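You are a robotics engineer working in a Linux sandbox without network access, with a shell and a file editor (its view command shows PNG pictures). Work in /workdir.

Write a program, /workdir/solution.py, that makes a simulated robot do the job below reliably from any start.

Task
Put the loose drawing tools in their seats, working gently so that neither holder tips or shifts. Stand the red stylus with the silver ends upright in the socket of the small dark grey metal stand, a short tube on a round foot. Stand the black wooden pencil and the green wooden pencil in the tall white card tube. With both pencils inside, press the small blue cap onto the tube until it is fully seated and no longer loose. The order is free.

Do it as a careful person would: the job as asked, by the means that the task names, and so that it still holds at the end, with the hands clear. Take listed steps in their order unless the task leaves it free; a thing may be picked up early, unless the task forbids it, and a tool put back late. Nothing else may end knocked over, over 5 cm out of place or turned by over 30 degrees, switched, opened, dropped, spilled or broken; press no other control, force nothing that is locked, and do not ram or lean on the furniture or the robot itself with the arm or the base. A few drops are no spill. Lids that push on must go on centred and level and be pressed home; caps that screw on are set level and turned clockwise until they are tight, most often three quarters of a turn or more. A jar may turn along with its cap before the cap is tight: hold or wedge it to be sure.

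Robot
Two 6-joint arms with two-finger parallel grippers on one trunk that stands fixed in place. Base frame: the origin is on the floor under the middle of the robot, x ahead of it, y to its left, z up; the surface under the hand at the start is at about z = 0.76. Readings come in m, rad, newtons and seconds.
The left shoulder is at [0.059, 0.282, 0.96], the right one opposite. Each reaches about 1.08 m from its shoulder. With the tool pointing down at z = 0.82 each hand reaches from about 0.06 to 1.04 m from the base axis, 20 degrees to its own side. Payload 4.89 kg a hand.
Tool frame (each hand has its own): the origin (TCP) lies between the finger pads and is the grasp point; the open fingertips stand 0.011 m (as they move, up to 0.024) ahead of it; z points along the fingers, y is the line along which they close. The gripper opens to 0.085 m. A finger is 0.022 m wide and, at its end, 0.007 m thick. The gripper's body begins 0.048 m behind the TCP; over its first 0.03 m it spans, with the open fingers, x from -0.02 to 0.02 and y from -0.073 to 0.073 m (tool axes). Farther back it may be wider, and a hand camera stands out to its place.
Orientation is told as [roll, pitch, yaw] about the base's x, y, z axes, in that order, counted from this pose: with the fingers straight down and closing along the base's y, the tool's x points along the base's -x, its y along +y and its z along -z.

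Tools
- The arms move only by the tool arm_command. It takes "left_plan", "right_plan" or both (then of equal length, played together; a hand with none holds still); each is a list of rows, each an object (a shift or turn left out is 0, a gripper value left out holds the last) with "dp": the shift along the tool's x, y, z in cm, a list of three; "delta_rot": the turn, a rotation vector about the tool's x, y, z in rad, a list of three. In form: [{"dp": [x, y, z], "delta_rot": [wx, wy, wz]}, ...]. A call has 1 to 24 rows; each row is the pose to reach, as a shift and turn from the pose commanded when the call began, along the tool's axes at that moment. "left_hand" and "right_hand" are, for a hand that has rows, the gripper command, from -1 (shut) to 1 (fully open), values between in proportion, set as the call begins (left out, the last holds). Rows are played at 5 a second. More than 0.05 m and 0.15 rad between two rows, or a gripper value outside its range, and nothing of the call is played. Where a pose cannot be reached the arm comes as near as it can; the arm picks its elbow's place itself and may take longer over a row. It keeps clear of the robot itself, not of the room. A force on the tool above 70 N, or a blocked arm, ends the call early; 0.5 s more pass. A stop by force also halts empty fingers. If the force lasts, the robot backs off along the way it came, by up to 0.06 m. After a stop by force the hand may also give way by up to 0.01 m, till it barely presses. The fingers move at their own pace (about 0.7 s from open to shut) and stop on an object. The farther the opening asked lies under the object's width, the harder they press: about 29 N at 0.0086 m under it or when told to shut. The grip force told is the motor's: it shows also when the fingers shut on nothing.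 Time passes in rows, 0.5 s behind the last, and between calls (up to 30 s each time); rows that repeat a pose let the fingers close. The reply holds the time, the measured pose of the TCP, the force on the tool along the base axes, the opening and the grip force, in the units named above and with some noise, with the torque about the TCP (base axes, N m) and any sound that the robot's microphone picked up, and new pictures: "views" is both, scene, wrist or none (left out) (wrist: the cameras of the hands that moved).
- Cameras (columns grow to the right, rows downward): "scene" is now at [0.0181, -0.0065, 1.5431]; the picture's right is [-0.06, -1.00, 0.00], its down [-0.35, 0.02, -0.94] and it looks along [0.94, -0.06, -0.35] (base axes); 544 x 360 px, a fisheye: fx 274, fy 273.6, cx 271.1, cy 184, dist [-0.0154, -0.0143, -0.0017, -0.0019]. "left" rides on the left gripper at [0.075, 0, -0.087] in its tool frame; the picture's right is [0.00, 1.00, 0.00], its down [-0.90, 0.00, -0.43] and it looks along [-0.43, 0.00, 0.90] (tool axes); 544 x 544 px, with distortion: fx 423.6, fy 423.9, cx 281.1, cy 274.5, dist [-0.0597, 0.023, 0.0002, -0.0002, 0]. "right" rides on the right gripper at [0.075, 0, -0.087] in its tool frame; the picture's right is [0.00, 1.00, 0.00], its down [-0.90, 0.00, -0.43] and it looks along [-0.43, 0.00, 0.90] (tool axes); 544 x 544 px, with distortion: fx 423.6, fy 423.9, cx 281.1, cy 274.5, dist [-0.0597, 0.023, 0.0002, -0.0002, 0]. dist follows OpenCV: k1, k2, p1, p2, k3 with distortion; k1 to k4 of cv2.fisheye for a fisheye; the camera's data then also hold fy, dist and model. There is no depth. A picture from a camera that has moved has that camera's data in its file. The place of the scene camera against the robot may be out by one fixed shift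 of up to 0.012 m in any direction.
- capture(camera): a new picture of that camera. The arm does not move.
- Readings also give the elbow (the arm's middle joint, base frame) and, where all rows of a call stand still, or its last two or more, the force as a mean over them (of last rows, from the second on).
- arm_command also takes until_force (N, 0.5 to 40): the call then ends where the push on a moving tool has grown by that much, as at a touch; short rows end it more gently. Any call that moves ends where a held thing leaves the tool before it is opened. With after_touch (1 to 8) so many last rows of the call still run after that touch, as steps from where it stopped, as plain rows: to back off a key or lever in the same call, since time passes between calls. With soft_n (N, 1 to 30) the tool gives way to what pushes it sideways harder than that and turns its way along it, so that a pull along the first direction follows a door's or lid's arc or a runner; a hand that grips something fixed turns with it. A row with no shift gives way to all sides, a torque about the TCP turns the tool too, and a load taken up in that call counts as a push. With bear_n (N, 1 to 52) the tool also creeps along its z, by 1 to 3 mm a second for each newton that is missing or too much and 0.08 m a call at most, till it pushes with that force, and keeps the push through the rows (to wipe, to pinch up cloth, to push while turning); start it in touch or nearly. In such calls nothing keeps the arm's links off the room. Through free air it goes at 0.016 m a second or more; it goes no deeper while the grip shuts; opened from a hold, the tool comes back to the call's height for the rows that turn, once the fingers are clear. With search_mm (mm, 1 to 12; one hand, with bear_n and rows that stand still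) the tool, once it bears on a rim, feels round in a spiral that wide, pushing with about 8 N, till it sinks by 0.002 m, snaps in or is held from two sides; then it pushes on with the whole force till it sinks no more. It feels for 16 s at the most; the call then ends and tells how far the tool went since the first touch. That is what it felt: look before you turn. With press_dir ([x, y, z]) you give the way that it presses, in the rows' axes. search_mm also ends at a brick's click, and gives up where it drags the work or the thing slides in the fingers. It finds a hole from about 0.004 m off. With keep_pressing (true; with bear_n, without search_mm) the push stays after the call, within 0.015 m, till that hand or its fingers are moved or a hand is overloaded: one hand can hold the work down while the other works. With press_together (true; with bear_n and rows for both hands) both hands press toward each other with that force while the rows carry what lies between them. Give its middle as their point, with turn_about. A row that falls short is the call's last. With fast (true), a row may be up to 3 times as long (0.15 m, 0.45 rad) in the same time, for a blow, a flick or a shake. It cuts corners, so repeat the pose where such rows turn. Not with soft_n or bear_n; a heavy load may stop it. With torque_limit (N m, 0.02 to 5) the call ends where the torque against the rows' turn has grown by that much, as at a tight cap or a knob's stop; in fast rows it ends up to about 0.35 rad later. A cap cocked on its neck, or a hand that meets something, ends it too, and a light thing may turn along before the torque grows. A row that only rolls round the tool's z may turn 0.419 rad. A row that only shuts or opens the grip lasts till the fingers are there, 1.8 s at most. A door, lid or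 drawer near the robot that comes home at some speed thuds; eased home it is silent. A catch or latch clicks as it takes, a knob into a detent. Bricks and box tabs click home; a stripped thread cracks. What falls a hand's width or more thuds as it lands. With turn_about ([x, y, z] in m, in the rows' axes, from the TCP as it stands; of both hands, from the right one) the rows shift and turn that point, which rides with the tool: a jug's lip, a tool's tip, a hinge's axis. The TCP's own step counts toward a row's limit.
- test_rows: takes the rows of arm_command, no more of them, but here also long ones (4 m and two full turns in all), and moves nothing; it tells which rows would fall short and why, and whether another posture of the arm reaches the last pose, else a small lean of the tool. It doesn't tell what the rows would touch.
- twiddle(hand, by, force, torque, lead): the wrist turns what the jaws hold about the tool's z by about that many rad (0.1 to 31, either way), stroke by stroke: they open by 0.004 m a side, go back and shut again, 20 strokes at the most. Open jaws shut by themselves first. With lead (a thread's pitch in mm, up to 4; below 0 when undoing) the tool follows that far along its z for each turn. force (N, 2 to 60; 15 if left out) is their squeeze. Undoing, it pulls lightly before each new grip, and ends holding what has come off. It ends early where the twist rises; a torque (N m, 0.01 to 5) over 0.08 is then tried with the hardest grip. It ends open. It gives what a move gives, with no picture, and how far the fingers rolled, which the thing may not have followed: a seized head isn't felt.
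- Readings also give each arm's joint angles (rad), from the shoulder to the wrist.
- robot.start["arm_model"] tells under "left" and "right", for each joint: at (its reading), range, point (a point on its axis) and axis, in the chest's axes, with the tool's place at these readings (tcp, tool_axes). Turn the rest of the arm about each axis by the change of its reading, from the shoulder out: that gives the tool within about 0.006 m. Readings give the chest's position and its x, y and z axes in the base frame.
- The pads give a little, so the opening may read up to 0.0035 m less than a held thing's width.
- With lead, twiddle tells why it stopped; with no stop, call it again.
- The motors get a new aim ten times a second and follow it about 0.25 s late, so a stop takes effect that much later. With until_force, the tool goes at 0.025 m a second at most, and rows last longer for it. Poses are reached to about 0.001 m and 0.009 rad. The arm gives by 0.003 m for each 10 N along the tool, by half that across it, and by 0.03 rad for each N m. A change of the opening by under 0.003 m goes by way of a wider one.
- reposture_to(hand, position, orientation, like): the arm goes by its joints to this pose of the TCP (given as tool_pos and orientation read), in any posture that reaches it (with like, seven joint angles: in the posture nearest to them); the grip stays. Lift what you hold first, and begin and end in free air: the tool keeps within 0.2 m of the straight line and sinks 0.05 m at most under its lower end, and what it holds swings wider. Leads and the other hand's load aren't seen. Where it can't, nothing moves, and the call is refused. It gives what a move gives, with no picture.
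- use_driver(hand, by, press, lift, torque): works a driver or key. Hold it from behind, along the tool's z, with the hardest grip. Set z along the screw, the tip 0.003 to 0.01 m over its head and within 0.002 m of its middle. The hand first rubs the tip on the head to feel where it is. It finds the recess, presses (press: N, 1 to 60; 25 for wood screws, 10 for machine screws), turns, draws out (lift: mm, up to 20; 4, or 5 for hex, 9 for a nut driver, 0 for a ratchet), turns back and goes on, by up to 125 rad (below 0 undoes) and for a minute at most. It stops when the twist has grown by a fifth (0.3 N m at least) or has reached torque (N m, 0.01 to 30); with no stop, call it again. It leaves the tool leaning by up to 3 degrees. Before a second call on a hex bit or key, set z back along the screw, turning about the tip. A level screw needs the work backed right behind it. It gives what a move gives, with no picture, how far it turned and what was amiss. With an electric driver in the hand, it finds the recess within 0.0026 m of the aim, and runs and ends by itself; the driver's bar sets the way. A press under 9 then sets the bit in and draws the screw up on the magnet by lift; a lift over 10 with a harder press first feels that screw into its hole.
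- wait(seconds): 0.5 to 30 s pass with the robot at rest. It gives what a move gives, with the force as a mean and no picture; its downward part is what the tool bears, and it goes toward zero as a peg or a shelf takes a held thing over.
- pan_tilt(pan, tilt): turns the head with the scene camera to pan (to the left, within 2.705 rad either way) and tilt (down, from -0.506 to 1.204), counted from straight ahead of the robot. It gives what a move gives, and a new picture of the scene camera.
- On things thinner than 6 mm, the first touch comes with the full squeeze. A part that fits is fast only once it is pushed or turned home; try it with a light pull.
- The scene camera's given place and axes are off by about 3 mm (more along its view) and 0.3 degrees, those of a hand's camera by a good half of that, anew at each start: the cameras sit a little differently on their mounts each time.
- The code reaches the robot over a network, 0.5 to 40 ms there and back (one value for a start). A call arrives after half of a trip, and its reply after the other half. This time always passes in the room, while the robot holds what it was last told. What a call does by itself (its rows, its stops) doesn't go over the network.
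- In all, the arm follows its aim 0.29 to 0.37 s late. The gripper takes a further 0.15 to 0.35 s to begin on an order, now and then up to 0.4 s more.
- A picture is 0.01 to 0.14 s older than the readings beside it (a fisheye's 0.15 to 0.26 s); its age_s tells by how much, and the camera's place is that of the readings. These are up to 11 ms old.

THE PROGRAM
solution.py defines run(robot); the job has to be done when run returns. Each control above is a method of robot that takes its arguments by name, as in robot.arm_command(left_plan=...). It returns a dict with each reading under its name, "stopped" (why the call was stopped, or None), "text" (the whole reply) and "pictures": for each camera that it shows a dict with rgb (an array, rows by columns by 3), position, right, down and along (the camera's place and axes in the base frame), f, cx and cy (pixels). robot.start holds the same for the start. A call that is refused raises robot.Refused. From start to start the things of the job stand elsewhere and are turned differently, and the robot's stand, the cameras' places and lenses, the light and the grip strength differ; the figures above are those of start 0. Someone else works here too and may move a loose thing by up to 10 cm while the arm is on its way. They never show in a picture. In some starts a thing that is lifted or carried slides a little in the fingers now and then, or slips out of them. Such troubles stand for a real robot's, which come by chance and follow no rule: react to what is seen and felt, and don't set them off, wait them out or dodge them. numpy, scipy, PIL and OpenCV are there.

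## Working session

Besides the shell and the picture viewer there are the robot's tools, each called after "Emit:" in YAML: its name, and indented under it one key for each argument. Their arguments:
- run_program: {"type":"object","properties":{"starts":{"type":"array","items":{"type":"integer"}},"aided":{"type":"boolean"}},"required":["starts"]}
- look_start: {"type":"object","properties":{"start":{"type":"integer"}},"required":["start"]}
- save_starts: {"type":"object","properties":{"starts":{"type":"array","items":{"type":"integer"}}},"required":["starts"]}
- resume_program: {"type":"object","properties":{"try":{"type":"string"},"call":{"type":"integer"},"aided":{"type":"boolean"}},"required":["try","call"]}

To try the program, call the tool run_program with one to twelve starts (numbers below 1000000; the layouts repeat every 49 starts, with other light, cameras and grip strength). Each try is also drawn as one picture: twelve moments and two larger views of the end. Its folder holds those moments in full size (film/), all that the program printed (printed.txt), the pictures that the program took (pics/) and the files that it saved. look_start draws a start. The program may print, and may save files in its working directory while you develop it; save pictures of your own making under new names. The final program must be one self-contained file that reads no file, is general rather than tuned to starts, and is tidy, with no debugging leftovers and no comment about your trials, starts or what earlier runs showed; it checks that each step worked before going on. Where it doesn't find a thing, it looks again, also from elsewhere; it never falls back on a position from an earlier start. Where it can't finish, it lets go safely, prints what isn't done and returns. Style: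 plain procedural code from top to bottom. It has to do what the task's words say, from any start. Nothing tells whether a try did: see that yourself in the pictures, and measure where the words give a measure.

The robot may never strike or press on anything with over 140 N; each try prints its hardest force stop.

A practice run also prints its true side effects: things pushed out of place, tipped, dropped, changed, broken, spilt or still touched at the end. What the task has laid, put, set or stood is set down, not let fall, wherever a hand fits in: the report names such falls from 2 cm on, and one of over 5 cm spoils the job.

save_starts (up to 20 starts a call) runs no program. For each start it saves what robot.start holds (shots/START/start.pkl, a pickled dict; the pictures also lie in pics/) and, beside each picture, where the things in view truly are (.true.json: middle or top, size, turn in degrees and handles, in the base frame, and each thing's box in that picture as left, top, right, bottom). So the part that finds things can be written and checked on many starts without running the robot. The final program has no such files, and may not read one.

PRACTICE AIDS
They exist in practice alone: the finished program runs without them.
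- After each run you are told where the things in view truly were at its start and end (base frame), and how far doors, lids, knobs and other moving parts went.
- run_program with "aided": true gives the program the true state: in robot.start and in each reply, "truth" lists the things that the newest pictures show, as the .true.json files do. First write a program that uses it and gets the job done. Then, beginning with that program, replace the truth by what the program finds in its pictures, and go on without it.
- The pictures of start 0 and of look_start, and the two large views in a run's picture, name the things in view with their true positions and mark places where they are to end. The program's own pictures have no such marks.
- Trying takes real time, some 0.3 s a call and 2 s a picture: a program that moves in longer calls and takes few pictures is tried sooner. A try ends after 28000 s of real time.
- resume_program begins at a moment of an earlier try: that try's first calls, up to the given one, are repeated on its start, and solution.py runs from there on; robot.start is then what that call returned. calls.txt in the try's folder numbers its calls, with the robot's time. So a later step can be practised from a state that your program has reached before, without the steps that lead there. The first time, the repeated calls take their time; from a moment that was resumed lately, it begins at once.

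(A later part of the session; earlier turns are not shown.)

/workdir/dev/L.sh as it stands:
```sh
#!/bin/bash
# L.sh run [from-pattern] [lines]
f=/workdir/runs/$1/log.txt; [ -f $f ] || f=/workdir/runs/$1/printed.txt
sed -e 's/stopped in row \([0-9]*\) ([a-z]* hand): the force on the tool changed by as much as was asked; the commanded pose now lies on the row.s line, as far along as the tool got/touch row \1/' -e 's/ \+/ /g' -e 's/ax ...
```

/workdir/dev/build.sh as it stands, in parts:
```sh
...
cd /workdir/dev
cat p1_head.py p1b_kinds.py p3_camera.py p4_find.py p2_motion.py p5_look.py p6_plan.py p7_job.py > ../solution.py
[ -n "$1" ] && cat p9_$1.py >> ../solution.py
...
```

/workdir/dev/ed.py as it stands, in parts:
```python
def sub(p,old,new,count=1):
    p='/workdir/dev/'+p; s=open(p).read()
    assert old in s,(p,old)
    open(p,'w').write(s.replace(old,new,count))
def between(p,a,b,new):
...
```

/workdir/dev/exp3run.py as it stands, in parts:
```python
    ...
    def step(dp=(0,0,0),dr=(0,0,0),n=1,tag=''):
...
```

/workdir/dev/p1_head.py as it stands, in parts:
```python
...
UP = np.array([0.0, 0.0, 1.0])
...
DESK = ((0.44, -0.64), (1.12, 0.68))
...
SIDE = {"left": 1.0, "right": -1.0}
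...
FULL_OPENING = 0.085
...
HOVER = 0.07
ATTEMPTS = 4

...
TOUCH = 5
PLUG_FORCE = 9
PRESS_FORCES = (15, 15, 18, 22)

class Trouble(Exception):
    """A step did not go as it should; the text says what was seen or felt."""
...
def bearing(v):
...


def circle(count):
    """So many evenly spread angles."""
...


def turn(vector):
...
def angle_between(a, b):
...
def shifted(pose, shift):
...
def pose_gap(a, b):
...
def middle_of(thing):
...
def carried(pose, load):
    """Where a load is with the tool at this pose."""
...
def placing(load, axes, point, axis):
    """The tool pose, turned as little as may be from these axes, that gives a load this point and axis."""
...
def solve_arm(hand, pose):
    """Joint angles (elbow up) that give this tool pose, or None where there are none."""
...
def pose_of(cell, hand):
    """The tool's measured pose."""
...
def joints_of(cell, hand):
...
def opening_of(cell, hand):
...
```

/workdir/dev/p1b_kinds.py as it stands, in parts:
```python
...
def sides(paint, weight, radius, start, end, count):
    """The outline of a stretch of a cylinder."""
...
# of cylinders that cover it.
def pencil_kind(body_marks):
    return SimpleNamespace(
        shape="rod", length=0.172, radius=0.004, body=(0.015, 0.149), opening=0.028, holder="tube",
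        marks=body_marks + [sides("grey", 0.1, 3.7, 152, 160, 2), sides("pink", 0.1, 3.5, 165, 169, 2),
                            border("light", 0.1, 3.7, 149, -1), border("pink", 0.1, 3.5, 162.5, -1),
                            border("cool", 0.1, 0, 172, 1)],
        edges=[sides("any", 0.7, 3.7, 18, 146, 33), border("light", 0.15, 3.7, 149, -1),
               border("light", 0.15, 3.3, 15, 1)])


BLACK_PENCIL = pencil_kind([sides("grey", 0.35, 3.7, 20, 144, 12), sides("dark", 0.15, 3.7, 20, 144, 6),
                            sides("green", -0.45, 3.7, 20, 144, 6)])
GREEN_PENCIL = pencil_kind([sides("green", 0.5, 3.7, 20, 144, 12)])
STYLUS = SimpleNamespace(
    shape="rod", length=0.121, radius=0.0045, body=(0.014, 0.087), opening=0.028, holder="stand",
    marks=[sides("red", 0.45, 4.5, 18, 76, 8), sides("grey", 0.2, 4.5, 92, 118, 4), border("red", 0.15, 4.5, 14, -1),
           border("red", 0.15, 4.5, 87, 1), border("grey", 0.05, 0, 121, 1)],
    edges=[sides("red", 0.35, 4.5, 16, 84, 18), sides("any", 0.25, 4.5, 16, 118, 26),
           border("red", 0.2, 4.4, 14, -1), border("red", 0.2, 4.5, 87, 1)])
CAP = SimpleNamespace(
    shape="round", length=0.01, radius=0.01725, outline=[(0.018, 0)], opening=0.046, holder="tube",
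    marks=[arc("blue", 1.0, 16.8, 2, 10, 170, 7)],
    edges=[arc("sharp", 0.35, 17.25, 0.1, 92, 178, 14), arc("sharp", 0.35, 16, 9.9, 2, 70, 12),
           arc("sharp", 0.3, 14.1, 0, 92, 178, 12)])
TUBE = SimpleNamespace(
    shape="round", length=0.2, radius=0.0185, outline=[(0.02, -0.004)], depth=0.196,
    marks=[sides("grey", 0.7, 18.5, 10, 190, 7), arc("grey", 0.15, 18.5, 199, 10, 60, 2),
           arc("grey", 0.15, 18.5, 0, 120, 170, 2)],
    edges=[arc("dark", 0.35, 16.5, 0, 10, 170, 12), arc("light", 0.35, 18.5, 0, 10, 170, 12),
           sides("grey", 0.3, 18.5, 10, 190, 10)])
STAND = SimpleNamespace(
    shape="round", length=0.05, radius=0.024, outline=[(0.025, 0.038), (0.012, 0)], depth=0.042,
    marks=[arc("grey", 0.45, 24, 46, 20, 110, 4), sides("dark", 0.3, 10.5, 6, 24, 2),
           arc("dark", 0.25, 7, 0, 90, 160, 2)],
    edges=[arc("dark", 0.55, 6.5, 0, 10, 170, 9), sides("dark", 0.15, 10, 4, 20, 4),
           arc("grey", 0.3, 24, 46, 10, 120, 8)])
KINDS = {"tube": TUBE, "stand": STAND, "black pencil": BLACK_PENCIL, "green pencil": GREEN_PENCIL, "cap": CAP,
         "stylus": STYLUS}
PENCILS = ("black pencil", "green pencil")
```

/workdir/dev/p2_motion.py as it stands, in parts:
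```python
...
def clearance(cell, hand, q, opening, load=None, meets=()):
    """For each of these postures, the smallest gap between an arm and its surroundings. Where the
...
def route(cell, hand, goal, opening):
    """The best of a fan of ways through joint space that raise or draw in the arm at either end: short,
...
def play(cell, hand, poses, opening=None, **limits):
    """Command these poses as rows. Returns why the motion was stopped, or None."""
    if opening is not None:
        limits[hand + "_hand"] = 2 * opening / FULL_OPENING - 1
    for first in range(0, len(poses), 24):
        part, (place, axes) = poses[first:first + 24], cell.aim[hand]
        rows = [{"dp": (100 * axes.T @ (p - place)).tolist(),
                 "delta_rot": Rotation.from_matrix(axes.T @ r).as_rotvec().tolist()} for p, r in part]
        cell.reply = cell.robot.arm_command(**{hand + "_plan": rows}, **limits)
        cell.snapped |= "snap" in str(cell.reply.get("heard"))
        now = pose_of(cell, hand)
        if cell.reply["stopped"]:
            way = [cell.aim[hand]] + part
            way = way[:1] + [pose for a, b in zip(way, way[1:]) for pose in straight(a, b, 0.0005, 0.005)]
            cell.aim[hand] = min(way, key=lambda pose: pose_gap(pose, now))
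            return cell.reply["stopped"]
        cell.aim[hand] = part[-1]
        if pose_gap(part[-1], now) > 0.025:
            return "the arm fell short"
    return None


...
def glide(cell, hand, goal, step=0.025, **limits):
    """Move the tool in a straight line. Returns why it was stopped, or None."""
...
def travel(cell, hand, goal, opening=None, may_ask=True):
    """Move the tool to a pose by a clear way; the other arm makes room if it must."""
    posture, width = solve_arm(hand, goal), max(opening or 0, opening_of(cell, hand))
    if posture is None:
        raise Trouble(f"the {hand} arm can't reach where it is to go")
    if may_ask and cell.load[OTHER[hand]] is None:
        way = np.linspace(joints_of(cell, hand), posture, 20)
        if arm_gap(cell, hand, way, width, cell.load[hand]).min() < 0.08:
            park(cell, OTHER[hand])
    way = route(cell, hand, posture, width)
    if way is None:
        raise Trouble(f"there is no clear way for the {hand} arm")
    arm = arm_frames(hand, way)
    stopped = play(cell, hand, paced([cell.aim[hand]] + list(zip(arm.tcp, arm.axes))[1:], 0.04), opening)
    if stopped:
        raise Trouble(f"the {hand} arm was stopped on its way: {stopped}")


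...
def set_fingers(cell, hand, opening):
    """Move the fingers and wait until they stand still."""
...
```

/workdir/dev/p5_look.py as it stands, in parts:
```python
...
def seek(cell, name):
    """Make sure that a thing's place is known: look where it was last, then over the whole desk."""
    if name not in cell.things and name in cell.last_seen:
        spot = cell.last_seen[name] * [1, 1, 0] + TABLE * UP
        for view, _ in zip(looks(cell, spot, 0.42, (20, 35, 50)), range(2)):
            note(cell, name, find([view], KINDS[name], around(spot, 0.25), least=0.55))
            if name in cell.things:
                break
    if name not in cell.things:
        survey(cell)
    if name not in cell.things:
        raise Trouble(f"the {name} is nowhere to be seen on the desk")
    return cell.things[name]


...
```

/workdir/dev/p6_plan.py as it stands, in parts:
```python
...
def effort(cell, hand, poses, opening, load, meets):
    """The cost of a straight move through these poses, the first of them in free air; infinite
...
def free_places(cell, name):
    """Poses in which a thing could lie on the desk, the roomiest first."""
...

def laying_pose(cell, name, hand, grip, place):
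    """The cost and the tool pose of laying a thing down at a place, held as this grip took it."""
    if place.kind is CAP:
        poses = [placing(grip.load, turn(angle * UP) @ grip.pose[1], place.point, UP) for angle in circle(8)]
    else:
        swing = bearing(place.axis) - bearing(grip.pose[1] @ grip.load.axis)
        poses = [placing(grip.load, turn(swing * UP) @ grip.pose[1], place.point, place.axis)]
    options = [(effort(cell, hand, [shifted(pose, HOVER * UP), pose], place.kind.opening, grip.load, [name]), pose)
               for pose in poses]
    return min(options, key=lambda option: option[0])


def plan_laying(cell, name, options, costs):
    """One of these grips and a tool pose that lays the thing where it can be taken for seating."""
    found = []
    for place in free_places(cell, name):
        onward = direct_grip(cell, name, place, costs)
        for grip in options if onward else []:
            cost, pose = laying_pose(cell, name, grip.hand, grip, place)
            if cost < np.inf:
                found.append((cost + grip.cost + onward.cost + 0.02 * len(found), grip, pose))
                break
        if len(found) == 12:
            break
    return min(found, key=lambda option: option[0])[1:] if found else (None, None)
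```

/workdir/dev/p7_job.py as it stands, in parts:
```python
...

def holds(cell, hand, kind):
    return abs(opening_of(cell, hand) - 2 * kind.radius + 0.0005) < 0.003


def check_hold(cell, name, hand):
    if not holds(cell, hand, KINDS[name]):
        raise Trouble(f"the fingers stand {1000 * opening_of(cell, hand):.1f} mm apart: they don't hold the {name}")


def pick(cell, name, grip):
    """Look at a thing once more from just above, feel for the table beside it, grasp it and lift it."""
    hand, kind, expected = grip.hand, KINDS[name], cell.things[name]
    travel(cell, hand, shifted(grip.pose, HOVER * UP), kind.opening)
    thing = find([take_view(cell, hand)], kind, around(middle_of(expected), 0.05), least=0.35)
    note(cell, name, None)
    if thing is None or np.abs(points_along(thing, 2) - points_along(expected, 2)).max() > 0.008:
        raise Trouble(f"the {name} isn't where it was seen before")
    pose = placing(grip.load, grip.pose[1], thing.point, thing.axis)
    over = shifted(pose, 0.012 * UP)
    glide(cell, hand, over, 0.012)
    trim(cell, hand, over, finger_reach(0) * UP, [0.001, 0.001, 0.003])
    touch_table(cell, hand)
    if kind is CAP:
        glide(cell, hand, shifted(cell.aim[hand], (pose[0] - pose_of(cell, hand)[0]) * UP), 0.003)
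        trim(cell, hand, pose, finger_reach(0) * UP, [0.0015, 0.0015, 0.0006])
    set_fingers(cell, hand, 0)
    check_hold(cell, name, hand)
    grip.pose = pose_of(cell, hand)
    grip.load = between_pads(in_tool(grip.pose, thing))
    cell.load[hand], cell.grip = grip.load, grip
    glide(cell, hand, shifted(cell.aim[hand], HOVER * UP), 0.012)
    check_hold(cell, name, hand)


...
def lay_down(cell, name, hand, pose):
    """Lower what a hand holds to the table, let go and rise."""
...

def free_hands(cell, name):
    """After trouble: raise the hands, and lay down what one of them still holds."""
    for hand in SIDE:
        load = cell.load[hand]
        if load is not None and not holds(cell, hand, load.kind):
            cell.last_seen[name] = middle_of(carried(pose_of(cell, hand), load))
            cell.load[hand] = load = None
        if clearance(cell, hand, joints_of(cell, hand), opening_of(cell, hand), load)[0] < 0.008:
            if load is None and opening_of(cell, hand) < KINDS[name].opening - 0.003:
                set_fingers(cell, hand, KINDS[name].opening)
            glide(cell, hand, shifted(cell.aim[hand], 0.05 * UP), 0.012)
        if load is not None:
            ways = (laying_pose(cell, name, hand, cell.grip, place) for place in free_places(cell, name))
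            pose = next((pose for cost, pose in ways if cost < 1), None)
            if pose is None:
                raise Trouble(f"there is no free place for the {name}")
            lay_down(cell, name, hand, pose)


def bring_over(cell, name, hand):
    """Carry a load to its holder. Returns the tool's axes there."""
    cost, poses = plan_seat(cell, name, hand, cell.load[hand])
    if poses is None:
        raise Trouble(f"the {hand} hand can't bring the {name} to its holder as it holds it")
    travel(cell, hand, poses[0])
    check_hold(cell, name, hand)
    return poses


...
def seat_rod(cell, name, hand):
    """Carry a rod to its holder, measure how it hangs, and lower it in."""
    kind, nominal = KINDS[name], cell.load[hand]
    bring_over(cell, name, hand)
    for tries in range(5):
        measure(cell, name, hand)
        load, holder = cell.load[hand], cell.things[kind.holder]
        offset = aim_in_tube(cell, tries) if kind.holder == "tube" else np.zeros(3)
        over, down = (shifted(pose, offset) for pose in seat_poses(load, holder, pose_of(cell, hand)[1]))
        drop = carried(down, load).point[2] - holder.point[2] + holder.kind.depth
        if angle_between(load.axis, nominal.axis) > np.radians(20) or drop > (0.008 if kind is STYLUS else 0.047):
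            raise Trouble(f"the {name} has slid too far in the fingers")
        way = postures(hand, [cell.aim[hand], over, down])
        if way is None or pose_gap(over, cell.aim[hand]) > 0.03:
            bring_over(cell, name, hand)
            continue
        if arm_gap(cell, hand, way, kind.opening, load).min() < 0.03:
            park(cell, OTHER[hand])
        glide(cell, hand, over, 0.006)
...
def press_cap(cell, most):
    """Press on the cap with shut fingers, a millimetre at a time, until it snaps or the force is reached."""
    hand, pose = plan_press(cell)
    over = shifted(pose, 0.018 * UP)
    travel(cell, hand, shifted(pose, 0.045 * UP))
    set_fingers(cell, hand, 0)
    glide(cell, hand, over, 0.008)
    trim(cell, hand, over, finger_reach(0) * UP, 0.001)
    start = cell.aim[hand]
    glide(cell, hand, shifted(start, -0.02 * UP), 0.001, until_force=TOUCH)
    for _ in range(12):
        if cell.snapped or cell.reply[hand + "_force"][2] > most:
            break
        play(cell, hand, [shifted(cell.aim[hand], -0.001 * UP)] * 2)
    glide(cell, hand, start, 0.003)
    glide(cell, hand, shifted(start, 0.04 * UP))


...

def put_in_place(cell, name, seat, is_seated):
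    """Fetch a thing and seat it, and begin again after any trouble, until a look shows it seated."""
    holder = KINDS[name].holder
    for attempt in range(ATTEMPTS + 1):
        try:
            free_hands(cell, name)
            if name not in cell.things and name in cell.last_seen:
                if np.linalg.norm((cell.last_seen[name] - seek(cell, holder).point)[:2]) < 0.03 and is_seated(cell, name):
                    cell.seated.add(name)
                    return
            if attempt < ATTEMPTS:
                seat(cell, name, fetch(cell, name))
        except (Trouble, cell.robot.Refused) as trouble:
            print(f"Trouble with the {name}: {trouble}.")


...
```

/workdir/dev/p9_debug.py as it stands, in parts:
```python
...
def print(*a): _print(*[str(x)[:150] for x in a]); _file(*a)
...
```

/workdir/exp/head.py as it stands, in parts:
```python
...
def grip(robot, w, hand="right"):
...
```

```bash
cd /workdir/dev; awk '$1>=85 && $1<=122' ../runs/016_start4/moves.txt | sed 's/ \+/ /g' | cut -c1-120; ls ../runs/016_start4/pics | tail -14 | tr '\n' ' '; grep "held rod" ../runs/016_start4/log.txt | sed 's/.*| load//'
```

```text
85 right 10 pos [ 0.6191 -0.2498 0.8587] err [-1.4 1.6 -0.7] rot 0.005 F [0.5, 0.3, 0.3] w 0.0341 glide
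86 right 15 pos [ 0.6543 -0.4171 1.0631] err [-2.3 1.4 -1.9] rot 0.009 F [-0.6, 0.9, 0.5] w 0.0 STOP travel
87 right 5 pos [ 0.6378 -0.4104 1.0571] err [-1.7 1.9 -4. ] rot 0.012 F [-0.2, 0.3, -0.3] w 0.0847 travel
89 right 6 pos [ 0.6474 -0.4151 1.0242] err [-2.1 0.8 -4.5] rot 0.013 F [0.6, -0.4, -0.5] w 0.0847 travel
90 right 5 pos [ 0.6476 -0.415 1.0241] err [-1.9 0.9 -4.6] rot 0.012 F [0.2, -0.7, 0.5] w 0.0001 set_fingers
91 right 1 pos [ 0.6476 -0.4151 1.0241] err [-1.9 0.8 -4.6] rot 0.012 F [0.1, 0.2, -0.3] w 0.0001 set_fingers
92 right 7 pos [ 0.6487 -0.4149 0.9977] err [-0.8 1. -4. ] rot 0.012 F [0.0, 0.1, -0.1] w 0.0001 glide
93 right 1 pos [ 0.6485 -0.4161 1.001 ] err [-1.8 0.8 -3.9] rot 0.012 F [-0.7, 0.4, 0.2] w 0.0001 trim
94 right 1 pos [ 0.65 -0.4158 1.0008] err [-1.2 1.1 -4.7] rot 0.012 F [0.2, 0.1, 0.4] w 0.0001 trim
95 right 21 pos [ 0.6485 -0.4154 0.9909] err [-2.7 1.5 -0. ] rot 0.011 F [-0.4, 0.0, 1.9] w 0.0001 STOP glide
96 right 2 pos [ 0.6488 -0.4154 0.9902] err [-2.4 1.5 0.3] rot 0.011 F [-0.2, -0.4, 3.8] w 0.0001 press_cap
97 right 2 pos [ 0.6491 -0.4153 0.9898] err [-2.1 1.6 0.9] rot 0.010 F [0.3, 0.3, 4.4] w 0.0001 press_cap
98 right 2 pos [ 0.6484 -0.4153 0.9892] err [-2.8 1.6 1.3] rot 0.009 F [-0.9, 0.0, 8.0] w 0.0001 press_cap
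99 right 2 pos [ 0.6479 -0.4156 0.9857] err [-3.3 1.3 -1.2] rot 0.013 F [-0.3, 0.0, -0.3] w 0.0001 press_cap
100 right 2 pos [ 0.648 -0.4155 0.9852] err [-3.2 1.4 -0.7] rot 0.013 F [-1.2, 1.0, 1.1] w 0.0001 press_cap
101 right 2 pos [ 0.648 -0.4155 0.9852] err [-3.2 1.4 0.3] rot 0.013 F [-0.1, 0.1, 1.3] w 0.0001 press_cap
102 right 2 pos [ 0.6493 -0.4151 0.9844] err [-1.9 1.8 0.5] rot 0.013 F [0.1, 0.7, 3.8] w 0.0001 press_cap
103 right 2 pos [ 0.6494 -0.4149 0.9843] err [-1.8 2. 1.4] rot 0.013 F [-0.3, 0.3, 3.7] w 0.0001 press_cap
104 right 2 pos [ 0.6489 -0.4154 0.9839] err [-2.3 1.5 2. ] rot 0.014 F [0.6, 1.3, 6.9] w 0.0001 press_cap
105 right 2 pos [ 0.6489 -0.414 0.9834] err [-2.3 2.9 2.5] rot 0.013 F [-0.5, 1.3, 8.1] w 0.0001 press_cap
106 right 2 pos [ 0.6483 -0.4147 0.9832] err [-2.9 2.2 3.3] rot 0.014 F [-0.3, 0.9, 9.6] w 0.0001 press_cap
107 right 2 pos [ 0.6488 -0.4148 0.983 ] err [-2.4 2.1 4.1] rot 0.014 F [-0.7, 1.3, 11.6] w 0.0001 press_cap
108 right 13 pos [ 0.6484 -0.4154 1.0039] err [-2.8 1.5 -1.6] rot 0.013 F [0.0, 0.3, 0.3] w 0.0001 glide
109 right 5 pos [ 0.6496 -0.4152 1.0456] err [-1.6 1.7 0.1] rot 0.013 F [-0.7, 1.2, -1.2] w 0.0001 glide
110 right 4 pos [ 0.6483 -0.4151 1.0281] err [-1.2 0.8 -0.6] rot 0.014 F [-0.4, 0.0, 0.1] w 0.0001 travel
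111 right 5 pos [ 0.6482 -0.415 1.0281] err [-1.3 0.9 -0.6] rot 0.014 F [-0.5, -0.9, -1.0] w 0.0001 set_fingers
112 right 1 pos [ 0.6482 -0.415 1.0281] err [-1.3 0.9 -0.6] rot 0.014 F [-0.8, -0.8, 0.0] w 0.0001 set_fingers
113 right 7 pos [ 0.6479 -0.415 1.0006] err [-1.6 0.9 -1.1] rot 0.014 F [0.7, 0.2, -0.4] w 0.0001 glide
114 right 1 pos [ 0.6491 -0.415 1.0016] err [-1.8 1.8 -1. ] rot 0.014 F [-0.7, -0.5, -0.5] w 0.0001 trim
115 right 1 pos [ 0.6501 -0.4163 1.0016] err [-1.3 1.5 -1.1] rot 0.014 F [0.0, -0.2, 1.0] w 0.0001 trim
116 right 21 pos [ 0.6493 -0.4153 0.9831] err [-2.1 2.5 0.4] rot 0.013 F [0.2, 0.0, 4.0] w 0.0001 glide
117 right 2 pos [ 0.6495 -0.4153 0.983 ] err [-1.9 2.5 1.3] rot 0.013 F [-0.3, 0.1, 5.9] w 0.0001 press_cap
118 right 2 pos [ 0.6494 -0.4162 0.9829] err [-2. 1.6 2.2] rot 0.013 F [0.2, 0.9, 8.7] w 0.0001 press_cap
119 right 2 pos [ 0.6494 -0.4162 0.9829] err [-2. 1.6 3.2] rot 0.013 F [0.0, 0.7, 9.8] w 0.0001 press_cap
120 right 2 pos [ 0.6498 -0.4161 0.9818] err [-1.6 1.7 3.1] rot 0.013 F [0.8, 0.2, 11.3] w 0.0001 press_cap
121 right 12 pos [ 0.6491 -0.4166 1.0022] err [-2.3 1.2 -0.5] rot 0.014 F [0.1, -0.4, -0.1] w 0.0001 glide
122 right 5 pos [ 0.6489 -0.4159 1.0416] err [-2.5 1.9 -1.1] rot 0.014 F [0.4, 0.5, -0.4] w 0.0001 glide
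112_right.json 112_right.png 153_right.json 153_right.png 168_right.json 168_right.png 171_right.json 171_right.png 182_left.json 182_left.png 183_right.json 183_right.png 194_right.json 194_right.png  [0.1673 0.0001 0.028 ] [0.998 0.003 0.058] was [0.1669 0.     0.02  ] [ 1.    -0.     0.002] 0.2s
 [ 0.1672 -0.0002  0.0244] [1.    0.003 0.031] was [0.1668 0.     0.02  ] [1. 0. 0.] 0.2s
 [ 0.0397 -0.0008  0.068 ] [0.701 0.003 0.713] was [0.0384 0.     0.0681] [0.701 0.    0.713] 0.3s
```

```bash
cd /workdir/dev; python3 - <<'E'
from ed import *
sub('p1_head.py','ATTEMPTS = 4','ATTEMPTS = 6')
sub('p1_head.py','PRESS_FORCES = (15, 15, 18, 22)','PRESS_FORCES = (16, 16, 20, 24)')
# kinds carry their names
sub('p1b_kinds.py','def pencil_kind(body_marks):\n    return SimpleNamespace(\n        shape="rod",','def pencil_kind(name, body_marks):\n    return SimpleNamespace(\n        name=name, shape="rod",')
sub('p1b_kinds.py','''BLACK_PENCIL = pencil_kind([sides("grey", 0.35, 3.7, 20, 144, 12), sides("dark", 0.15, 3.7, 20, 144, 6),
                            sides("green", -0.45, 3.7, 20, 144, 6)])
GREEN_PENCIL = pencil_kind([''','''BLACK_PENCIL = pencil_kind("black pencil", [sides("grey", 0.35, 3.7, 20, 144, 12), sides("dark", 0.15, 3.7, 20, 144, 6),
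                                            sides("green", -0.45, 3.7, 20, 144, 6)])
GREEN_PENCIL = pencil_kind("green pencil", [''')
sub('p1b_kinds.py','STYLUS = SimpleNamespace(\n    shape','STYLUS = SimpleNamespace(\n    name="stylus", shape')
sub('p1b_kinds.py','CAP = SimpleNamespace(\n    shape','CAP = SimpleNamespace(\n    name="cap", shape')
sub('p1b_kinds.py','TUBE = SimpleNamespace(\n    shape','TUBE = SimpleNamespace(\n    name="tube", shape')
sub('p1b_kinds.py','STAND = SimpleNamespace(\n    shape','STAND = SimpleNamespace(\n    name="stand", shape')
between('p1b_kinds.py','KINDS = {','PENCILS =','KINDS = {kind.name: kind for kind in (TUBE, STAND, BLACK_PENCIL, GREEN_PENCIL, CAP, STYLUS)}\n')
# aim bookkeeping
sub('p2_motion.py','''        if cell.reply["stopped"]:
            way =''','''        if "now the measured one" in str(cell.reply["stopped"]):
            cell.aim = {each: pose_of(cell, each) for each in SIDE}
            return cell.reply["stopped"]
        if cell.reply["stopped"]:
            way =''')
sub('p2_motion.py','''        raise Trouble(f"the {hand} arm was stopped on its way: {stopped}")
''','''        raise Trouble(f"the {hand} arm was stopped on its way ({stopped.partition(';')[0]})")
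    if pose_gap(goal, pose_of(cell, hand)) > 0.006:
        play(cell, hand, [goal] * 2)
        cell.aim[hand] = pose_of(cell, hand)
        glide(cell, hand, goal)
''')
between('p7_job.py','def holds(','def pick(','''def holds(cell, hand, kind):
    return abs(opening_of(cell, hand) - 2 * kind.radius + 0.0005) < 0.003


def check_hold(cell, name, hand):
    if not holds(cell, hand, KINDS[name]):
        raise Trouble(f"the fingers stand {1000 * opening_of(cell, hand):.1f} mm apart: they don't hold the {name}")


''')
between('p7_job.py','def free_hands(','def bring_over(','''def free_hands(cell):
    """After trouble: raise the hands, and lay down what one of them still holds."""
    for hand in SIDE:
        load = cell.load[hand]
        if load is not None and not holds(cell, hand, load.kind):
            cell.last_seen[load.kind.name] = middle_of(carried(pose_of(cell, hand), load))
            cell.load[hand] = load = None
        if clearance(cell, hand, joints_of(cell, hand), opening_of(cell, hand), load)[0] < 0.008:
            if load is None and cell.reply[hand + "_grip_force"] > TOUCH:
                set_fingers(cell, hand, min(opening_of(cell, hand) + 0.012, FULL_OPENING))
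            glide(cell, hand, shifted(cell.aim[hand], 0.05 * UP), 0.012, until_force=2 * TOUCH)
        if load is not None:
            lay_down(cell, load.kind.name, hand, plan_putting_down(cell, hand))


''')
between('p6_plan.py','def laying_pose(','def plan_laying(','''def laying_pose(cell, hand, axes, load, place):
    """The cost and the tool pose of laying a load at a place, from these axes turned about the vertical."""
    swings = circle(8) if place.kind is CAP else [bearing(place.axis) - bearing(axes @ load.axis)]
    poses = [placing(load, turn(swing * UP) @ axes, place.point, place.axis) for swing in swings]
    costs = [effort(cell, hand, [shifted(pose, HOVER * UP), pose], load.kind.opening, load, [load.kind.name])
             for pose in poses]
    return min(costs), poses[np.argmin(costs)]


def plan_putting_down(cell, hand):
    """A tool pose that lays what a hand holds on a free part of the desk, and to which there is a way."""
    load = cell.load[hand]
    for limit, place in product((1, np.inf), free_places(cell, load.kind.name)):
        cost, pose = laying_pose(cell, hand, cell.grip.pose[1], load, place)
        if cost < limit and route(cell, hand, solve_arm(hand, shifted(pose, HOVER * UP)), load.kind.opening) is not None:
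            return pose
    raise Trouble(f"there is no free place for the {load.kind.name}")


''')
sub('p6_plan.py','laying_pose(cell, name, grip.hand, grip, place)','laying_pose(cell, grip.hand, grip.pose[1], grip.load, place)')
sub('p7_job.py','''    kind, nominal = KINDS[name], cell.load[hand]
    bring_over''','''    kind = KINDS[name]
    bring_over''')
sub('p7_job.py','if angle_between(load.axis, nominal.axis) > np.radians(20) or drop >','if drop >')
sub('p7_job.py','for _ in range(12):\n        if cell.snapped','for _ in range(24):\n        if cell.snapped')
between('p7_job.py','def put_in_place(',None,'''def attempt(step, *arguments):
    """Do a step and return what it returns; after trouble, say what it was and return None."""
    try:
        return step(*arguments)
    except (Trouble, arguments[0].robot.Refused) as trouble:
        print(f"Trouble: {trouble}.")
        return None


def lies_in_holder(cell, name):
    """Whether a thing that isn't known to lie on the desk shows in its seat."""
    if name in cell.things:
        return False
    holder = seek(cell, KINDS[name].holder)
    if np.linalg.norm((cell.last_seen.get(name, holder.point) - holder.point)[:2]) > 0.06:
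        return False
    return {"cap": cap_is_on, "stylus": stylus_stands}.get(name, pencil_is_in)(cell, name)


def put_in_place(cell, name):
    """Fetch a thing and seat it, and begin again after any trouble, until a look shows it seated."""
    for tries in range(ATTEMPTS + 1):
        attempt(free_hands, cell)
        if any(load is not None for load in cell.load.values()):
            continue
        if attempt(lies_in_holder, cell, name):
            cell.seated.add(name)
            return
        hand = attempt(fetch, cell, name) if tries < ATTEMPTS else None
        if hand is not None:
            attempt(seat_cap if name == "cap" else seat_rod, cell, name, hand)


def run(robot):
    cell = SimpleNamespace(
        robot=robot, reply=robot.start, load=dict.fromkeys(SIDE), grip=None, things={}, last_seen={}, seated=set(),
        erasers=[], snapped=False, calibrated=False, mounts=dict.fromkeys(SIDE, np.zeros(9)),
        wood=dict.fromkeys(SIDE, 0), room=np.zeros((1, 1)), clutter_height=TUBE.length, desk_edge=DESK[0][0])
    cell.aim = {hand: pose_of(cell, hand) for hand in SIDE}
    attempt(survey, cell)
    for name in PENCILS:
        put_in_place(cell, name)
    if cell.seated.issuperset(PENCILS):
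        put_in_place(cell, "cap")
    for most in PRESS_FORCES:
        if "cap" in cell.seated and not cell.snapped:
            attempt(press_cap, cell, most)
    put_in_place(cell, "stylus")
    for hand in SIDE:
        attempt(park, cell, hand)
    left_over = [name for name in (*PENCILS, "cap", "stylus") if name not in cell.seated]
    print("Not seated: " + ", ".join(left_over) + "." if left_over else "All four things are seated.")
''')
sub('p5_look.py','''    if name not in cell.things:
        raise Trouble''','''    if name not in cell.things:
        cell.last_seen.pop(name, None)
        raise Trouble''')
E
./build.sh debug; python3 -c "import sys; sys.path.insert(0,'/workdir'); import solution"; sed -n 1,40p t_plan.py
```

```text
1506 ../solution.py
import sys; sys.path.insert(0,'/workdir/dev')
from lib import *
g=load_code(*ALL); globals().update(g)
def fake_cell(s):
    d=pickle.load(open('/workdir/shots/%d/start.pkl'%s,'rb'))
    cell=SimpleNamespace(robot=None, reply=d, load=dict.fromkeys(SIDE), grip=None, things={}, last_seen={}, seated=set(),
        erasers=[], snapped=False, calibrated=False, mounts=dict.fromkeys(SIDE, np.zeros(9)),
        wood=dict.fromkeys(SIDE, 0), room=np.ones((1, 1)), clutter_height=CLUTTER_HEIGHT, desk_edge=0.55)
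    T=true_things('x_start%d'%s)
    for i,(c,y) in enumerate(T['pencils']):
        k=KINDS[PENCILS[i]]; cell.things[PENCILS[i]]=make_thing(k,c+0.086*heading(y),heading(y))
    if 'stylus' in T: c,y=T['stylus']; cell.things['stylus']=make_thing(STYLUS,c+0.0605*heading(y),heading(y))
    if 'cap' in T: cell.things['cap']=make_thing(CAP,T['cap'][0]*[1,1,0]+(TABLE+0.01)*UP,UP)
    for n in ('stand','tube'):
        if n in T: cell.things[n]=make_thing(KINDS[n],T[n][0]*[1,1,0]+(TABLE+KINDS[n].length)*UP,UP)
    return cell
if __name__=='__main__':
    for hand,side in SIDE.items():
        for x, y, distance, azimuth, lean, spin in SURVEY:
            q=solve_arm(hand,camera_pose((x, side * y, TABLE), distance, *np.radians([side * azimuth, lean, side * spin])))
            print(hand,None if q is None else np.round(q,2))
    for s in map(int,sys.argv[1:]):
        cell=fake_cell(s)
        print(s,{n:np.round(middle_of(t)[:2],2).tolist() for n,t in cell.things.items()})
        for name in (*PENCILS,'cap','stylus'):
            if name not in cell.things or KINDS[name].holder not in cell.things: print('  missing',name); continue
            t0=time.time(); thing=cell.things[name]
            costs={}; grip=direct_grip(cell,name,thing,costs)
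            txt='direct %s %.2f'%(grip.hand,grip.cost) if grip else None
            if not grip:
                grasps = seating_grasps(thing) if thing.kind is CAP else carrying_grasps(thing)
                grip, pose = plan_laying(cell, name, grips(cell, name, thing, grasps)[:6], costs)
                txt='RELAY %s %.2f to %s'%(grip.hand,grip.cost,np.round(pose[0],2)) if grip else 'FAIL'
            print('  ',name,{k:round(v,2) for k,v in costs.items()},txt,'%.1fs'%(time.time()-t0))
            del cell.things[name]
```

Emit:
run_program:
  starts: [5,0,3,6]
  aided: true

```text
start 5: the program ran to its end; ended at 596 s after 236 calls; force stops 0; side effects: none; picture: runs/017_start5/film.png
truly, at the start (base frame, m): stylus middle [0.821, 0.287, 0.765], turned -52.0 degrees; stylus stand top [0.935, -0.063, 0.768], turned -110.0 degrees; drawing pencil middle [0.892, 0.094, 0.764], turned -19.0 degrees; pencil tube top [0.986, -0.273, 0.764], turned -39.0 degrees; drawing pencil middle [0.819, 0.5, 0.764], turned 120.0 degrees; card tube middle [0.986, -0.273, 0.86], turned -39.0 degrees; blue cap middle [0.67, -0.25, 0.765], turned -90.0 degrees
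truly, at the end (base frame, m): stylus middle [0.939, -0.061, 0.829], turned 29.0 degrees; stylus stand top [0.935, -0.063, 0.768], turned -110.0 degrees; pencil tube top [0.986, -0.273, 0.764], turned -38.0 degrees; card tube middle [0.986, -0.273, 0.86], turned -38.0 degrees
truly, parts that move: trackpad slides from 0 (shut) to 1 (open) mm: -0 at the start, -0 to -0 on the way, -0 at the end; left ctrl key slides from 0 (shut) to 1 (open) mm: -0 at the start, -0 to -0 on the way, -0 at the end; fn key slides from 0 (shut) to 1 (open) mm: -0 at the start, -0 to -0 on the way, -0 at the end; left alt key slides from 0 (shut) to 1 (open) mm: -0 at the start, -0 to -0 on the way, -0 at the end; left shift key slides from 0 (shut) to 1 (open) mm: -0 at the start, -0 to -0 on the way, -0 at the end; letter z key slides from 0 (shut) to 1 (open) mm: -0 at the start, -0 to -0 on the way, -0 at the end; caps lock key slides from 0 (shut) to 1 (open) mm: -0 at the start, -0 to -0 on the way, -0 at the end; enter key slides from 0 (shut) to 1 (open) mm: -0 at the start, -0 to -0 on the way, -0 at the end
Trouble: the fingers stand 0.0 mm apart: they don't hold the black pencil.
Trouble: the fingers stand 0.1 mm apart: they don't hold the green pencil.
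All four things are seated.

start 0: the program ran to its end; ended at 501 s after 225 calls; force stops 0; side effects: none; picture: runs/017_start0/film.png
truly, at the start (base frame, m): stylus middle [0.779, 0.188, 0.765], turned 109.0 degrees; stylus stand top [1.018, 0.007, 0.768], turned 140.0 degrees; drawing pencil middle [0.72, 0.373, 0.764], turned 60.0 degrees; pencil tube top [0.716, -0.046, 0.764], turned -65.0 degrees; drawing pencil middle [0.93, 0.269, 0.764], turned 24.0 degrees; card tube middle [0.716, -0.046, 0.86], turned -65.0 degrees; blue cap middle [0.67, -0.2, 0.765], turned -90.0 degrees
truly, at the end (base frame, m): stylus middle [1.022, 0.01, 0.829], turned 47.0 degrees; stylus stand top [1.018, 0.007, 0.768], turned 140.0 degrees; pencil tube top [0.711, -0.048, 0.764], turned -71.0 degrees; card tube middle [0.711, -0.048, 0.86], turned -71.0 degrees
truly, parts that move: trackpad slides from 0 (shut) to 1 (open) mm: -0 at the start, -0 to -0 on the way, -0 at the end; left ctrl key slides from 0 (shut) to 1 (open) mm: -0 at the start, -0 to -0 on the way, -0 at the end; fn key slides from 0 (shut) to 1 (open) mm: -0 at the start, -0 to -0 on the way, -0 at the end; left alt key slides from 0 (shut) to 1 (open) mm: -0 at the start, -0 to -0 on the way, -0 at the end; left shift key slides from 0 (shut) to 1 (open) mm: -0 at the start, -0 to -0 on the way, -0 at the end; letter z key slides from 0 (shut) to 1 (open) mm: -0 at the start, -0 to -0 on the way, -0 at the end; space bar slides from 0 (shut) to 1 (open) mm: -0 at the start, -0 to -0 on the way, -0 at the end; right alt key slides from 0 (shut) to 1 (open) mm: -0 at the start, -0 to -0 on the way, -0 at the end
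Trouble: the fingers stand 0.0 mm apart: they don't hold the black pencil.
All four things are seated.

start 3: the program ran to its end; ended at 432 s after 172 calls; force stops 0; side effects: none; picture: runs/017_start3/film.png
truly, at the start (base frame, m): stylus middle [0.556, -0.035, 0.765], turned 129.0 degrees; stylus stand top [0.786, 0.003, 0.768], turned 47.0 degrees; drawing pencil middle [0.614, 0.266, 0.764], turned -137.0 degrees; pencil tube top [0.605, -0.298, 0.764], turned 16.0 degrees; drawing pencil middle [0.774, 0.341, 0.764], turned -116.0 degrees; card tube middle [0.605, -0.298, 0.86], turned 16.0 degrees; blue cap middle [0.57, -0.2, 0.765], turned -90.0 degrees; stylus stand middle [0.786, 0.003, 0.785], turned 47.0 degrees
truly, at the end (base frame, m): stylus middle [0.781, 0.002, 0.829], turned -168.0 degrees; stylus stand top [0.786, 0.003, 0.768], turned 47.0 degrees; pencil tube top [0.603, -0.298, 0.764], turned 17.0 degrees; card tube middle [0.603, -0.298, 0.86], turned 17.0 degrees
truly, parts that move: trackpad slides from 0 (shut) to 1 (open) mm: -0 at the start, -0 to -0 on the way, -0 at the end; space bar slides from 0 (shut) to 1 (open) mm: -0 at the start, -0 to -0 on the way, -0 at the end; letter v key slides from 0 (shut) to 1 (open) mm: -0 at the start, -0 to -0 on the way, -0 at the end; letter c key slides from 0 (shut) to 1 (open) mm: -0 at the start, -0 to -0 on the way, -0 at the end; laptop lid turns from 0 (shut) to 105 (open) degrees: 95.7 at the start, 95.7 to 95.7 on the way, 95.7 at the end; left alt key slides from 0 (shut) to 1 (open) mm: -0 at the start, -0 to -0 on the way, -0 at the end; fn key slides from 0 (shut) to 1 (open) mm: -0 at the start, -0 to -0 on the way, -0 at the end;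 left ctrl key slides from 0 (shut) to 1 (open) mm: -0 at the start, -0 to -0 on the way, -0 at the end
All four things are seated.

start 6: the program ran to its end; ended at 428 s after 164 calls; force stops 0; side effects: none; picture: runs/017_start6/film.png
truly, at the start (base frame, m): stylus middle [0.709, 0.074, 0.765], turned -146.0 degrees; stylus stand top [0.816, 0.119, 0.768], turned -179.0 degrees; drawing pencil middle [0.712, 0.233, 0.764], turned 81.0 degrees; pencil tube top [0.603, 0.029, 0.764], turned -47.0 degrees; drawing pencil middle [0.792, 0.256, 0.764], turned -69.0 degrees; card tube middle [0.603, 0.029, 0.86], turned -47.0 degrees; blue cap middle [0.57, -0.2, 0.765], turned -90.0 degrees
truly, at the end (base frame, m): stylus middle [0.812, 0.118, 0.829], turned -125.0 degrees; stylus stand top [0.816, 0.119, 0.768], turned -179.0 degrees; pencil tube top [0.603, 0.029, 0.764], turned -47.0 degrees; card tube middle [0.603, 0.029, 0.86], turned -47.0 degrees
truly, parts that move: trackpad slides from 0 (shut) to 1 (open) mm: -0 at the start, -0 to -0 on the way, -0 at the end; fn key slides from 0 (shut) to 1 (open) mm: -0 at the start, -0 to -0 on the way, -0 at the end; left ctrl key slides from 0 (shut) to 1 (open) mm: -0 at the start, -0 to -0 on the way, -0 at the end; left alt key slides from 0 (shut) to 1 (open) mm: -0 at the start, -0 to -0 on the way, -0 at the end; space bar slides from 0 (shut) to 1 (open) mm: -0 at the start, -0 to -0 on the way, -0 at the end; left shift key slides from 0 (shut) to 1 (open) mm: -0 at the start, -0 to -0 on the way, -0 at the end; letter z key slides from 0 (shut) to 1 (open) mm: -0 at the start, -0 to -0 on the way, -0 at the end; letter x key slides from 0 (shut) to 1 (open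) mm: -0 at the start, -0 to -0 on the way, -0 at the end
All four things are seated.
```

```bash
cd /workdir/dev; ./L.sh 017_start0 "PICK cap" 26 | cut -c1-190; n=$(grep -m1 "held cap" ../runs/017_start0/log.txt | sed 's/\[\([0-9]*\).*/\1/'); awk -v n=$n '$1>n && $1<=n+62' ../runs/017_start0/moves.txt | sed 's/ \+/ /g' | cut -c1-120 | grep -v set_fingers
```

```text
[90 t=244] PICK cap right [ 0.6693 -0.1989 0.7893] z [ 0. 0. -1.] cost 0.07
[93 t=254] find cap pt [ 0.6705 -0.1993 0.77 ] sc 0.96 mid [ 0.6705 -0.1993 0.765 ] 0.0s
 truth blue cap [0.67, -0.2, 0.765] yaw -90.0 tilt 0 [0.76, 0.77]
[96 t=258] stop: touch row 20 | heard: None right [0.6698, -0.1992, 0.7815] F [0.0, 0.0, 0.5] w 0.0466
[96 t=262] touch right z shift 0.0009 -> -0.0002 eye -0.0003
[100 t=270] picked w=0.0345 pt [-0.0002 0. 0.019 ] ax [ 0.002 -0. -1. ] sc 1.00
[101 t=275] over [ 0.7406 -0.0381 1.039 ] z [-0. -0. -1.] w 0.0345
[105 t=282] find tube pt [ 0.7152 -0.0446 0.96 ] sc 0.92 mid [ 0.7152 -0.0446 0.86 ] 0.1s
 truth card tube [0.716, -0.046, 0.86] yaw -65.0 tilt 0 [0.76, 0.96]
[105 t=282] mouth right pt [ 0.7158 -0.0452 0.96 ] sc 0.39
[105 t=282] mouth left pt [ 0.7152 -0.0445 0.96 ] sc 0.36
[105 t=282] held cap pt [ 0.7396 -0.0356 1.0187] ax [-0.003 -0. 1. ] sc 0.45 | load [-0.0006 0.0017 0.0192] [ 0.01 -0.002 -1. ] was [-0.0002 0. 0.019 ] [ 0.002 -0. -1. ] 2.5s
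 truth card tube [0.716, -0.046, 0.86] yaw -65.0 tilt 0 [0.76, 0.96]
 truth blue cap [0.739, -0.037, 1.014] yaw -75.0 tilt 1 [1.009, 1.019]
[111 t=302] let go at [ 0.7152 -0.0467 0.9859] F [-0.5, -0.3, 3.5] w 0.0345
[116 t=311] CHECK cap_is_on cap True None
[122 t=321] stop: touch row 20 | heard: None right [0.7149, -0.0442, 0.9871] F [0.7, 0.9, 2.1] w 0.0
[135 t=342] pressed 16 False
[141 t=351] stop: touch row 21 | heard: None right [0.715, -0.0449, 0.9866] F [0.4, -0.2, 2.9] w 0.0
[153 t=371] pressed 16 False
[159 t=379] stop: touch row 21 | heard: None right [0.7154, -0.0442, 0.9868] F [-0.4, 0.4, 1.4] w 0.0
[173 t=402] pressed 20 False
[179 t=410] stop: touch row 21 | heard: None right [0.7152, -0.0443, 0.9867] F [-0.6, 0.5, 2.5] w 0.0
[196 t=437] pressed 24 False
[196 t=437] PICK stylus left [0.7765 0.2024 0.7856] z [ 0.24 -0.67 -0.71] cost 1.89
[198 t=442] find stylus pt [0.8005 0.1335 0.7645] ax [ 0.328 -0.945 0. ] sc 0.90 mid [0.7807 0.1907 0.7645] 0.7s
107 left 26 pos [0.4196 0.7003 1.1996] err [-0.4 0.3 -0.4] rot 0.007 F [-0.5, -0.1, 0.2] w 0.0853 travel
108 right 10 pos [ 0.7063 -0.0487 1.0018] err [-1.5 0.4 -0.5] rot 0.011 F [0.0, -0.4, -0.1] w 0.0345 glide
109 right 1 pos [ 0.7081 -0.0485 1.0017] err [-1. 1. -1.] rot 0.011 F [0.1, -0.6, -0.1] w 0.0345 trim
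110 right 7 pos [ 0.7084 -0.0486 0.9896] err [-0.7 0.9 -0.6] rot 0.011 F [0.2, 0.7, -0.6] w 0.0345 glide
111 right 22 pos [ 0.7152 -0.0467 0.9859] err [-1.9 0.7 0.5] rot 0.008 F [-0.5, -0.3, 3.5] w 0.0345 insert_cap
114 right 6 pos [ 0.7162 -0.0467 1.0143] err [-0.9 0.7 -1.1] rot 0.008 F [-0.5, 0.5, 0.3] w 0.0459 glide
115 right 10 pos [ 0.7043 -0.0479 1.0604] err [-1.5 1. -0.6] rot 0.006 F [0.7, 0.2, 0.5] w 0.0853 travel
117 right 10 pos [ 0.7148 -0.0448 1.0279] err [-1. 0.4 -0.8] rot 0.009 F [-0.2, 0.3, 0.4] w 0.0853 travel
120 right 7 pos [ 0.7149 -0.0448 1.0016] err [-0.9 0.4 -0.1] rot 0.008 F [0.2, -0.7, 0.2] w 0.0 glide
121 right 1 pos [ 0.7158 -0.0448 1.0015] err [-0.9 0.8 -0.2] rot 0.009 F [0.1, -0.7, -0.3] w 0.0 trim
122 right 21 pos [ 0.7157 -0.0447 0.9869] err [-1. 0.9 -0.2] rot 0.009 F [0.7, 0.9, 2.1] w 0.0 STOP glide
123 right 2 pos [ 0.7152 -0.0446 0.9868] err [-1.5 1. 0.7] rot 0.009 F [0.2, -1.0, 2.6] w 0.0 press_cap
124 right 2 pos [ 0.7153 -0.0446 0.9865] err [-1.4 1. 1.4] rot 0.009 F [-0.3, 0.0, 4.1] w 0.0 press_cap
125 right 2 pos [ 0.7156 -0.0445 0.9859] err [-1.1 1.1 1.8] rot 0.008 F [0.5, -0.8, 5.3] w 0.0 press_cap
126 right 2 pos [ 0.7158 -0.0453 0.9856] err [-0.9 0.3 2.5] rot 0.008 F [-0.7, 1.0, 6.0] w 0.0 press_cap
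127 right 2 pos [ 0.716 -0.0451 0.9853] err [-0.7 0.5 3.2] rot 0.007 F [0.2, 0.8, 7.8] w 0.0 press_cap
128 right 2 pos [ 0.7165 -0.0447 0.9851] err [-0.2 0.9 4. ] rot 0.007 F [-0.1, 0.3, 9.5] w 0.0 press_cap
129 right 2 pos [ 0.716 -0.0443 0.985 ] err [-0.7 1.3 4.9] rot 0.007 F [-0.2, 0.4, 11.5] w 0.0 press_cap
130 right 2 pos [ 0.7164 -0.0449 0.9849] err [-0.3 0.7 5.8] rot 0.007 F [0.8, 0.3, 13.0] w 0.0 press_cap
131 right 2 pos [ 0.7165 -0.0449 0.9849] err [-0.2 0.7 6.8] rot 0.008 F [0.1, 0.4, 14.0] w 0.0 press_cap
132 right 2 pos [ 0.7162 -0.0444 0.9847] err [-0.5 1.2 7.6] rot 0.008 F [0.6, -1.0, 14.8] w 0.0 press_cap
133 right 2 pos [ 0.716 -0.0448 0.9846] err [-0.7 0.8 8.5] rot 0.012 F [0.0, 0.3, 16.2] w 0.0 press_cap
134 right 12 pos [ 0.7159 -0.045 1.001 ] err [-0.8 0.6 -0.7] rot 0.009 F [-0.3, -1.1, 0.0] w 0.0 glide
135 right 5 pos [ 0.7156 -0.0443 1.0414] err [-1.1 1.3 -0.3] rot 0.008 F [-0.6, -0.6, 0.6] w 0.0 glide
136 right 4 pos [ 0.7153 -0.0445 1.0282] err [-0.5 0.7 -0.5] rot 0.009 F [-0.2, 0.0, 0.1] w 0.0 travel
139 right 7 pos [ 0.7148 -0.0445 1.0011] err [-1. 0.7 -0.6] rot 0.009 F [-0.4, 0.3, -0.5] w 0.0 glide
140 right 1 pos [ 0.7157 -0.0456 1.001 ] err [-1. 0.2 -1.1] rot 0.009 F [-1.1, -0.4, -0.3] w 0.0 trim
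141 right 21 pos [ 0.7158 -0.0454 0.9864] err [-0.9 0.4 -0.1] rot 0.009 F [0.4, -0.2, 2.9] w 0.0 STOP glide
142 right 2 pos [ 0.7158 -0.0453 0.9861] err [-0.9 0.5 0.6] rot 0.009 F [0.5, -0.8, 3.7] w 0.0 press_cap
143 right 2 pos [ 0.7159 -0.0452 0.9859] err [-0.8 0.6 1.4] rot 0.009 F [0.6, -1.2, 3.6] w 0.0 press_cap
144 right 2 pos [ 0.7154 -0.0448 0.9855] err [-1.3 1. 2. ] rot 0.008 F [0.4, 0.5, 5.2] w 0.0 press_cap
145 right 2 pos [ 0.7158 -0.0446 0.9852] err [-0.9 1.2 2.7] rot 0.008 F [0.4, 1.2, 7.2] w 0.0 press_cap
146 right 2 pos [ 0.7163 -0.0452 0.985 ] err [-0.4 0.6 3.5] rot 0.007 F [0.5, 0.4, 9.8] w 0.0 press_cap
147 right 2 pos [ 0.7163 -0.0452 0.985 ] err [-0.4 0.6 4.5] rot 0.007 F [0.4, -0.1, 9.1] w 0.0 press_cap
148 right 2 pos [ 0.7159 -0.0448 0.9849] err [-0.8 1. 5.4] rot 0.007 F [0.6, -0.4, 10.8] w 0.0 press_cap
149 right 2 pos [ 0.7161 -0.0449 0.9846] err [-0.6 0.9 6.1] rot 0.008 F [0.0, -0.5, 13.0] w 0.0 press_cap
150 right 2 pos [ 0.7164 -0.0449 0.9845] err [-0.3 0.9 7. ] rot 0.008 F [-0.2, 0.1, 15.6] w 0.0 press_cap
151 right 2 pos [ 0.7162 -0.0452 0.9845] err [-0.5 0.6 8. ] rot 0.011 F [0.0, 0.1, 16.5] w 0.0 press_cap
152 right 12 pos [ 0.716 -0.045 1.0011] err [-0.7 0.8 -1. ] rot 0.009 F [0.3, 0.0, -0.7] w 0.0 glide
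153 right 5 pos [ 0.7156 -0.045 1.0415] err [-1.1 0.8 -0.6] rot 0.009 F [0.2, -0.9, -0.1] w 0.0 glide
154 right 4 pos [ 0.7144 -0.0445 1.0281] err [-1.4 0.7 -0.6] rot 0.009 F [-0.1, -1.1, -0.7] w 0.0 travel
157 right 7 pos [ 0.7145 -0.0446 1.0014] err [-1.3 0.6 -0.3] rot 0.009 F [-1.1, 0.0, -0.6] w 0.0 glide
158 right 1 pos [ 0.7162 -0.0448 1.0014] err [-0.8 0.9 -0.5] rot 0.009 F [-0.8, 0.1, 0.3] w 0.0 trim
159 right 21 pos [ 0.7162 -0.0447 0.9866] err [-0.8 1. -0.2] rot 0.007 F [-0.4, 0.4, 1.4] w 0.0 STOP glide
160 right 2 pos [ 0.7162 -0.0456 0.9862] err [-0.8 0.1 0.4] rot 0.007 F [0.0, 0.8, 3.8] w 0.0 press_cap
161 right 2 pos [ 0.7163 -0.0455 0.986 ] err [-0.7 0.2 1.2] rot 0.007 F [-0.5, -0.1, 3.9] w 0.0 press_cap
162 right 2 pos [ 0.7163 -0.0454 0.9856] err [-0.7 0.3 1.8] rot 0.007 F [0.5, 0.8, 4.4] w 0.0 press_cap
163 right 2 pos [ 0.7165 -0.0452 0.9853] err [-0.5 0.5 2.5] rot 0.008 F [0.9, 0.5, 7.0] w 0.0 press_cap
164 right 2 pos [ 0.7158 -0.0449 0.9853] err [-1.2 0.8 3.5] rot 0.008 F [-0.2, 0.6, 7.9] w 0.0 press_cap
165 right 2 pos [ 0.7163 -0.0447 0.985 ] err [-0.7 1. 4.2] rot 0.008 F [0.4, -0.4, 9.6] w 0.0 press_cap
166 right 2 pos [ 0.7164 -0.0446 0.9849] err [-0.6 1.1 5.1] rot 0.009 F [-0.1, 0.8, 11.3] w 0.0 press_cap
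167 right 2 pos [ 0.7166 -0.0447 0.9848] err [-0.4 1. 6. ] rot 0.009 F [-0.5, 1.0, 13.0] w 0.0 press_cap
```

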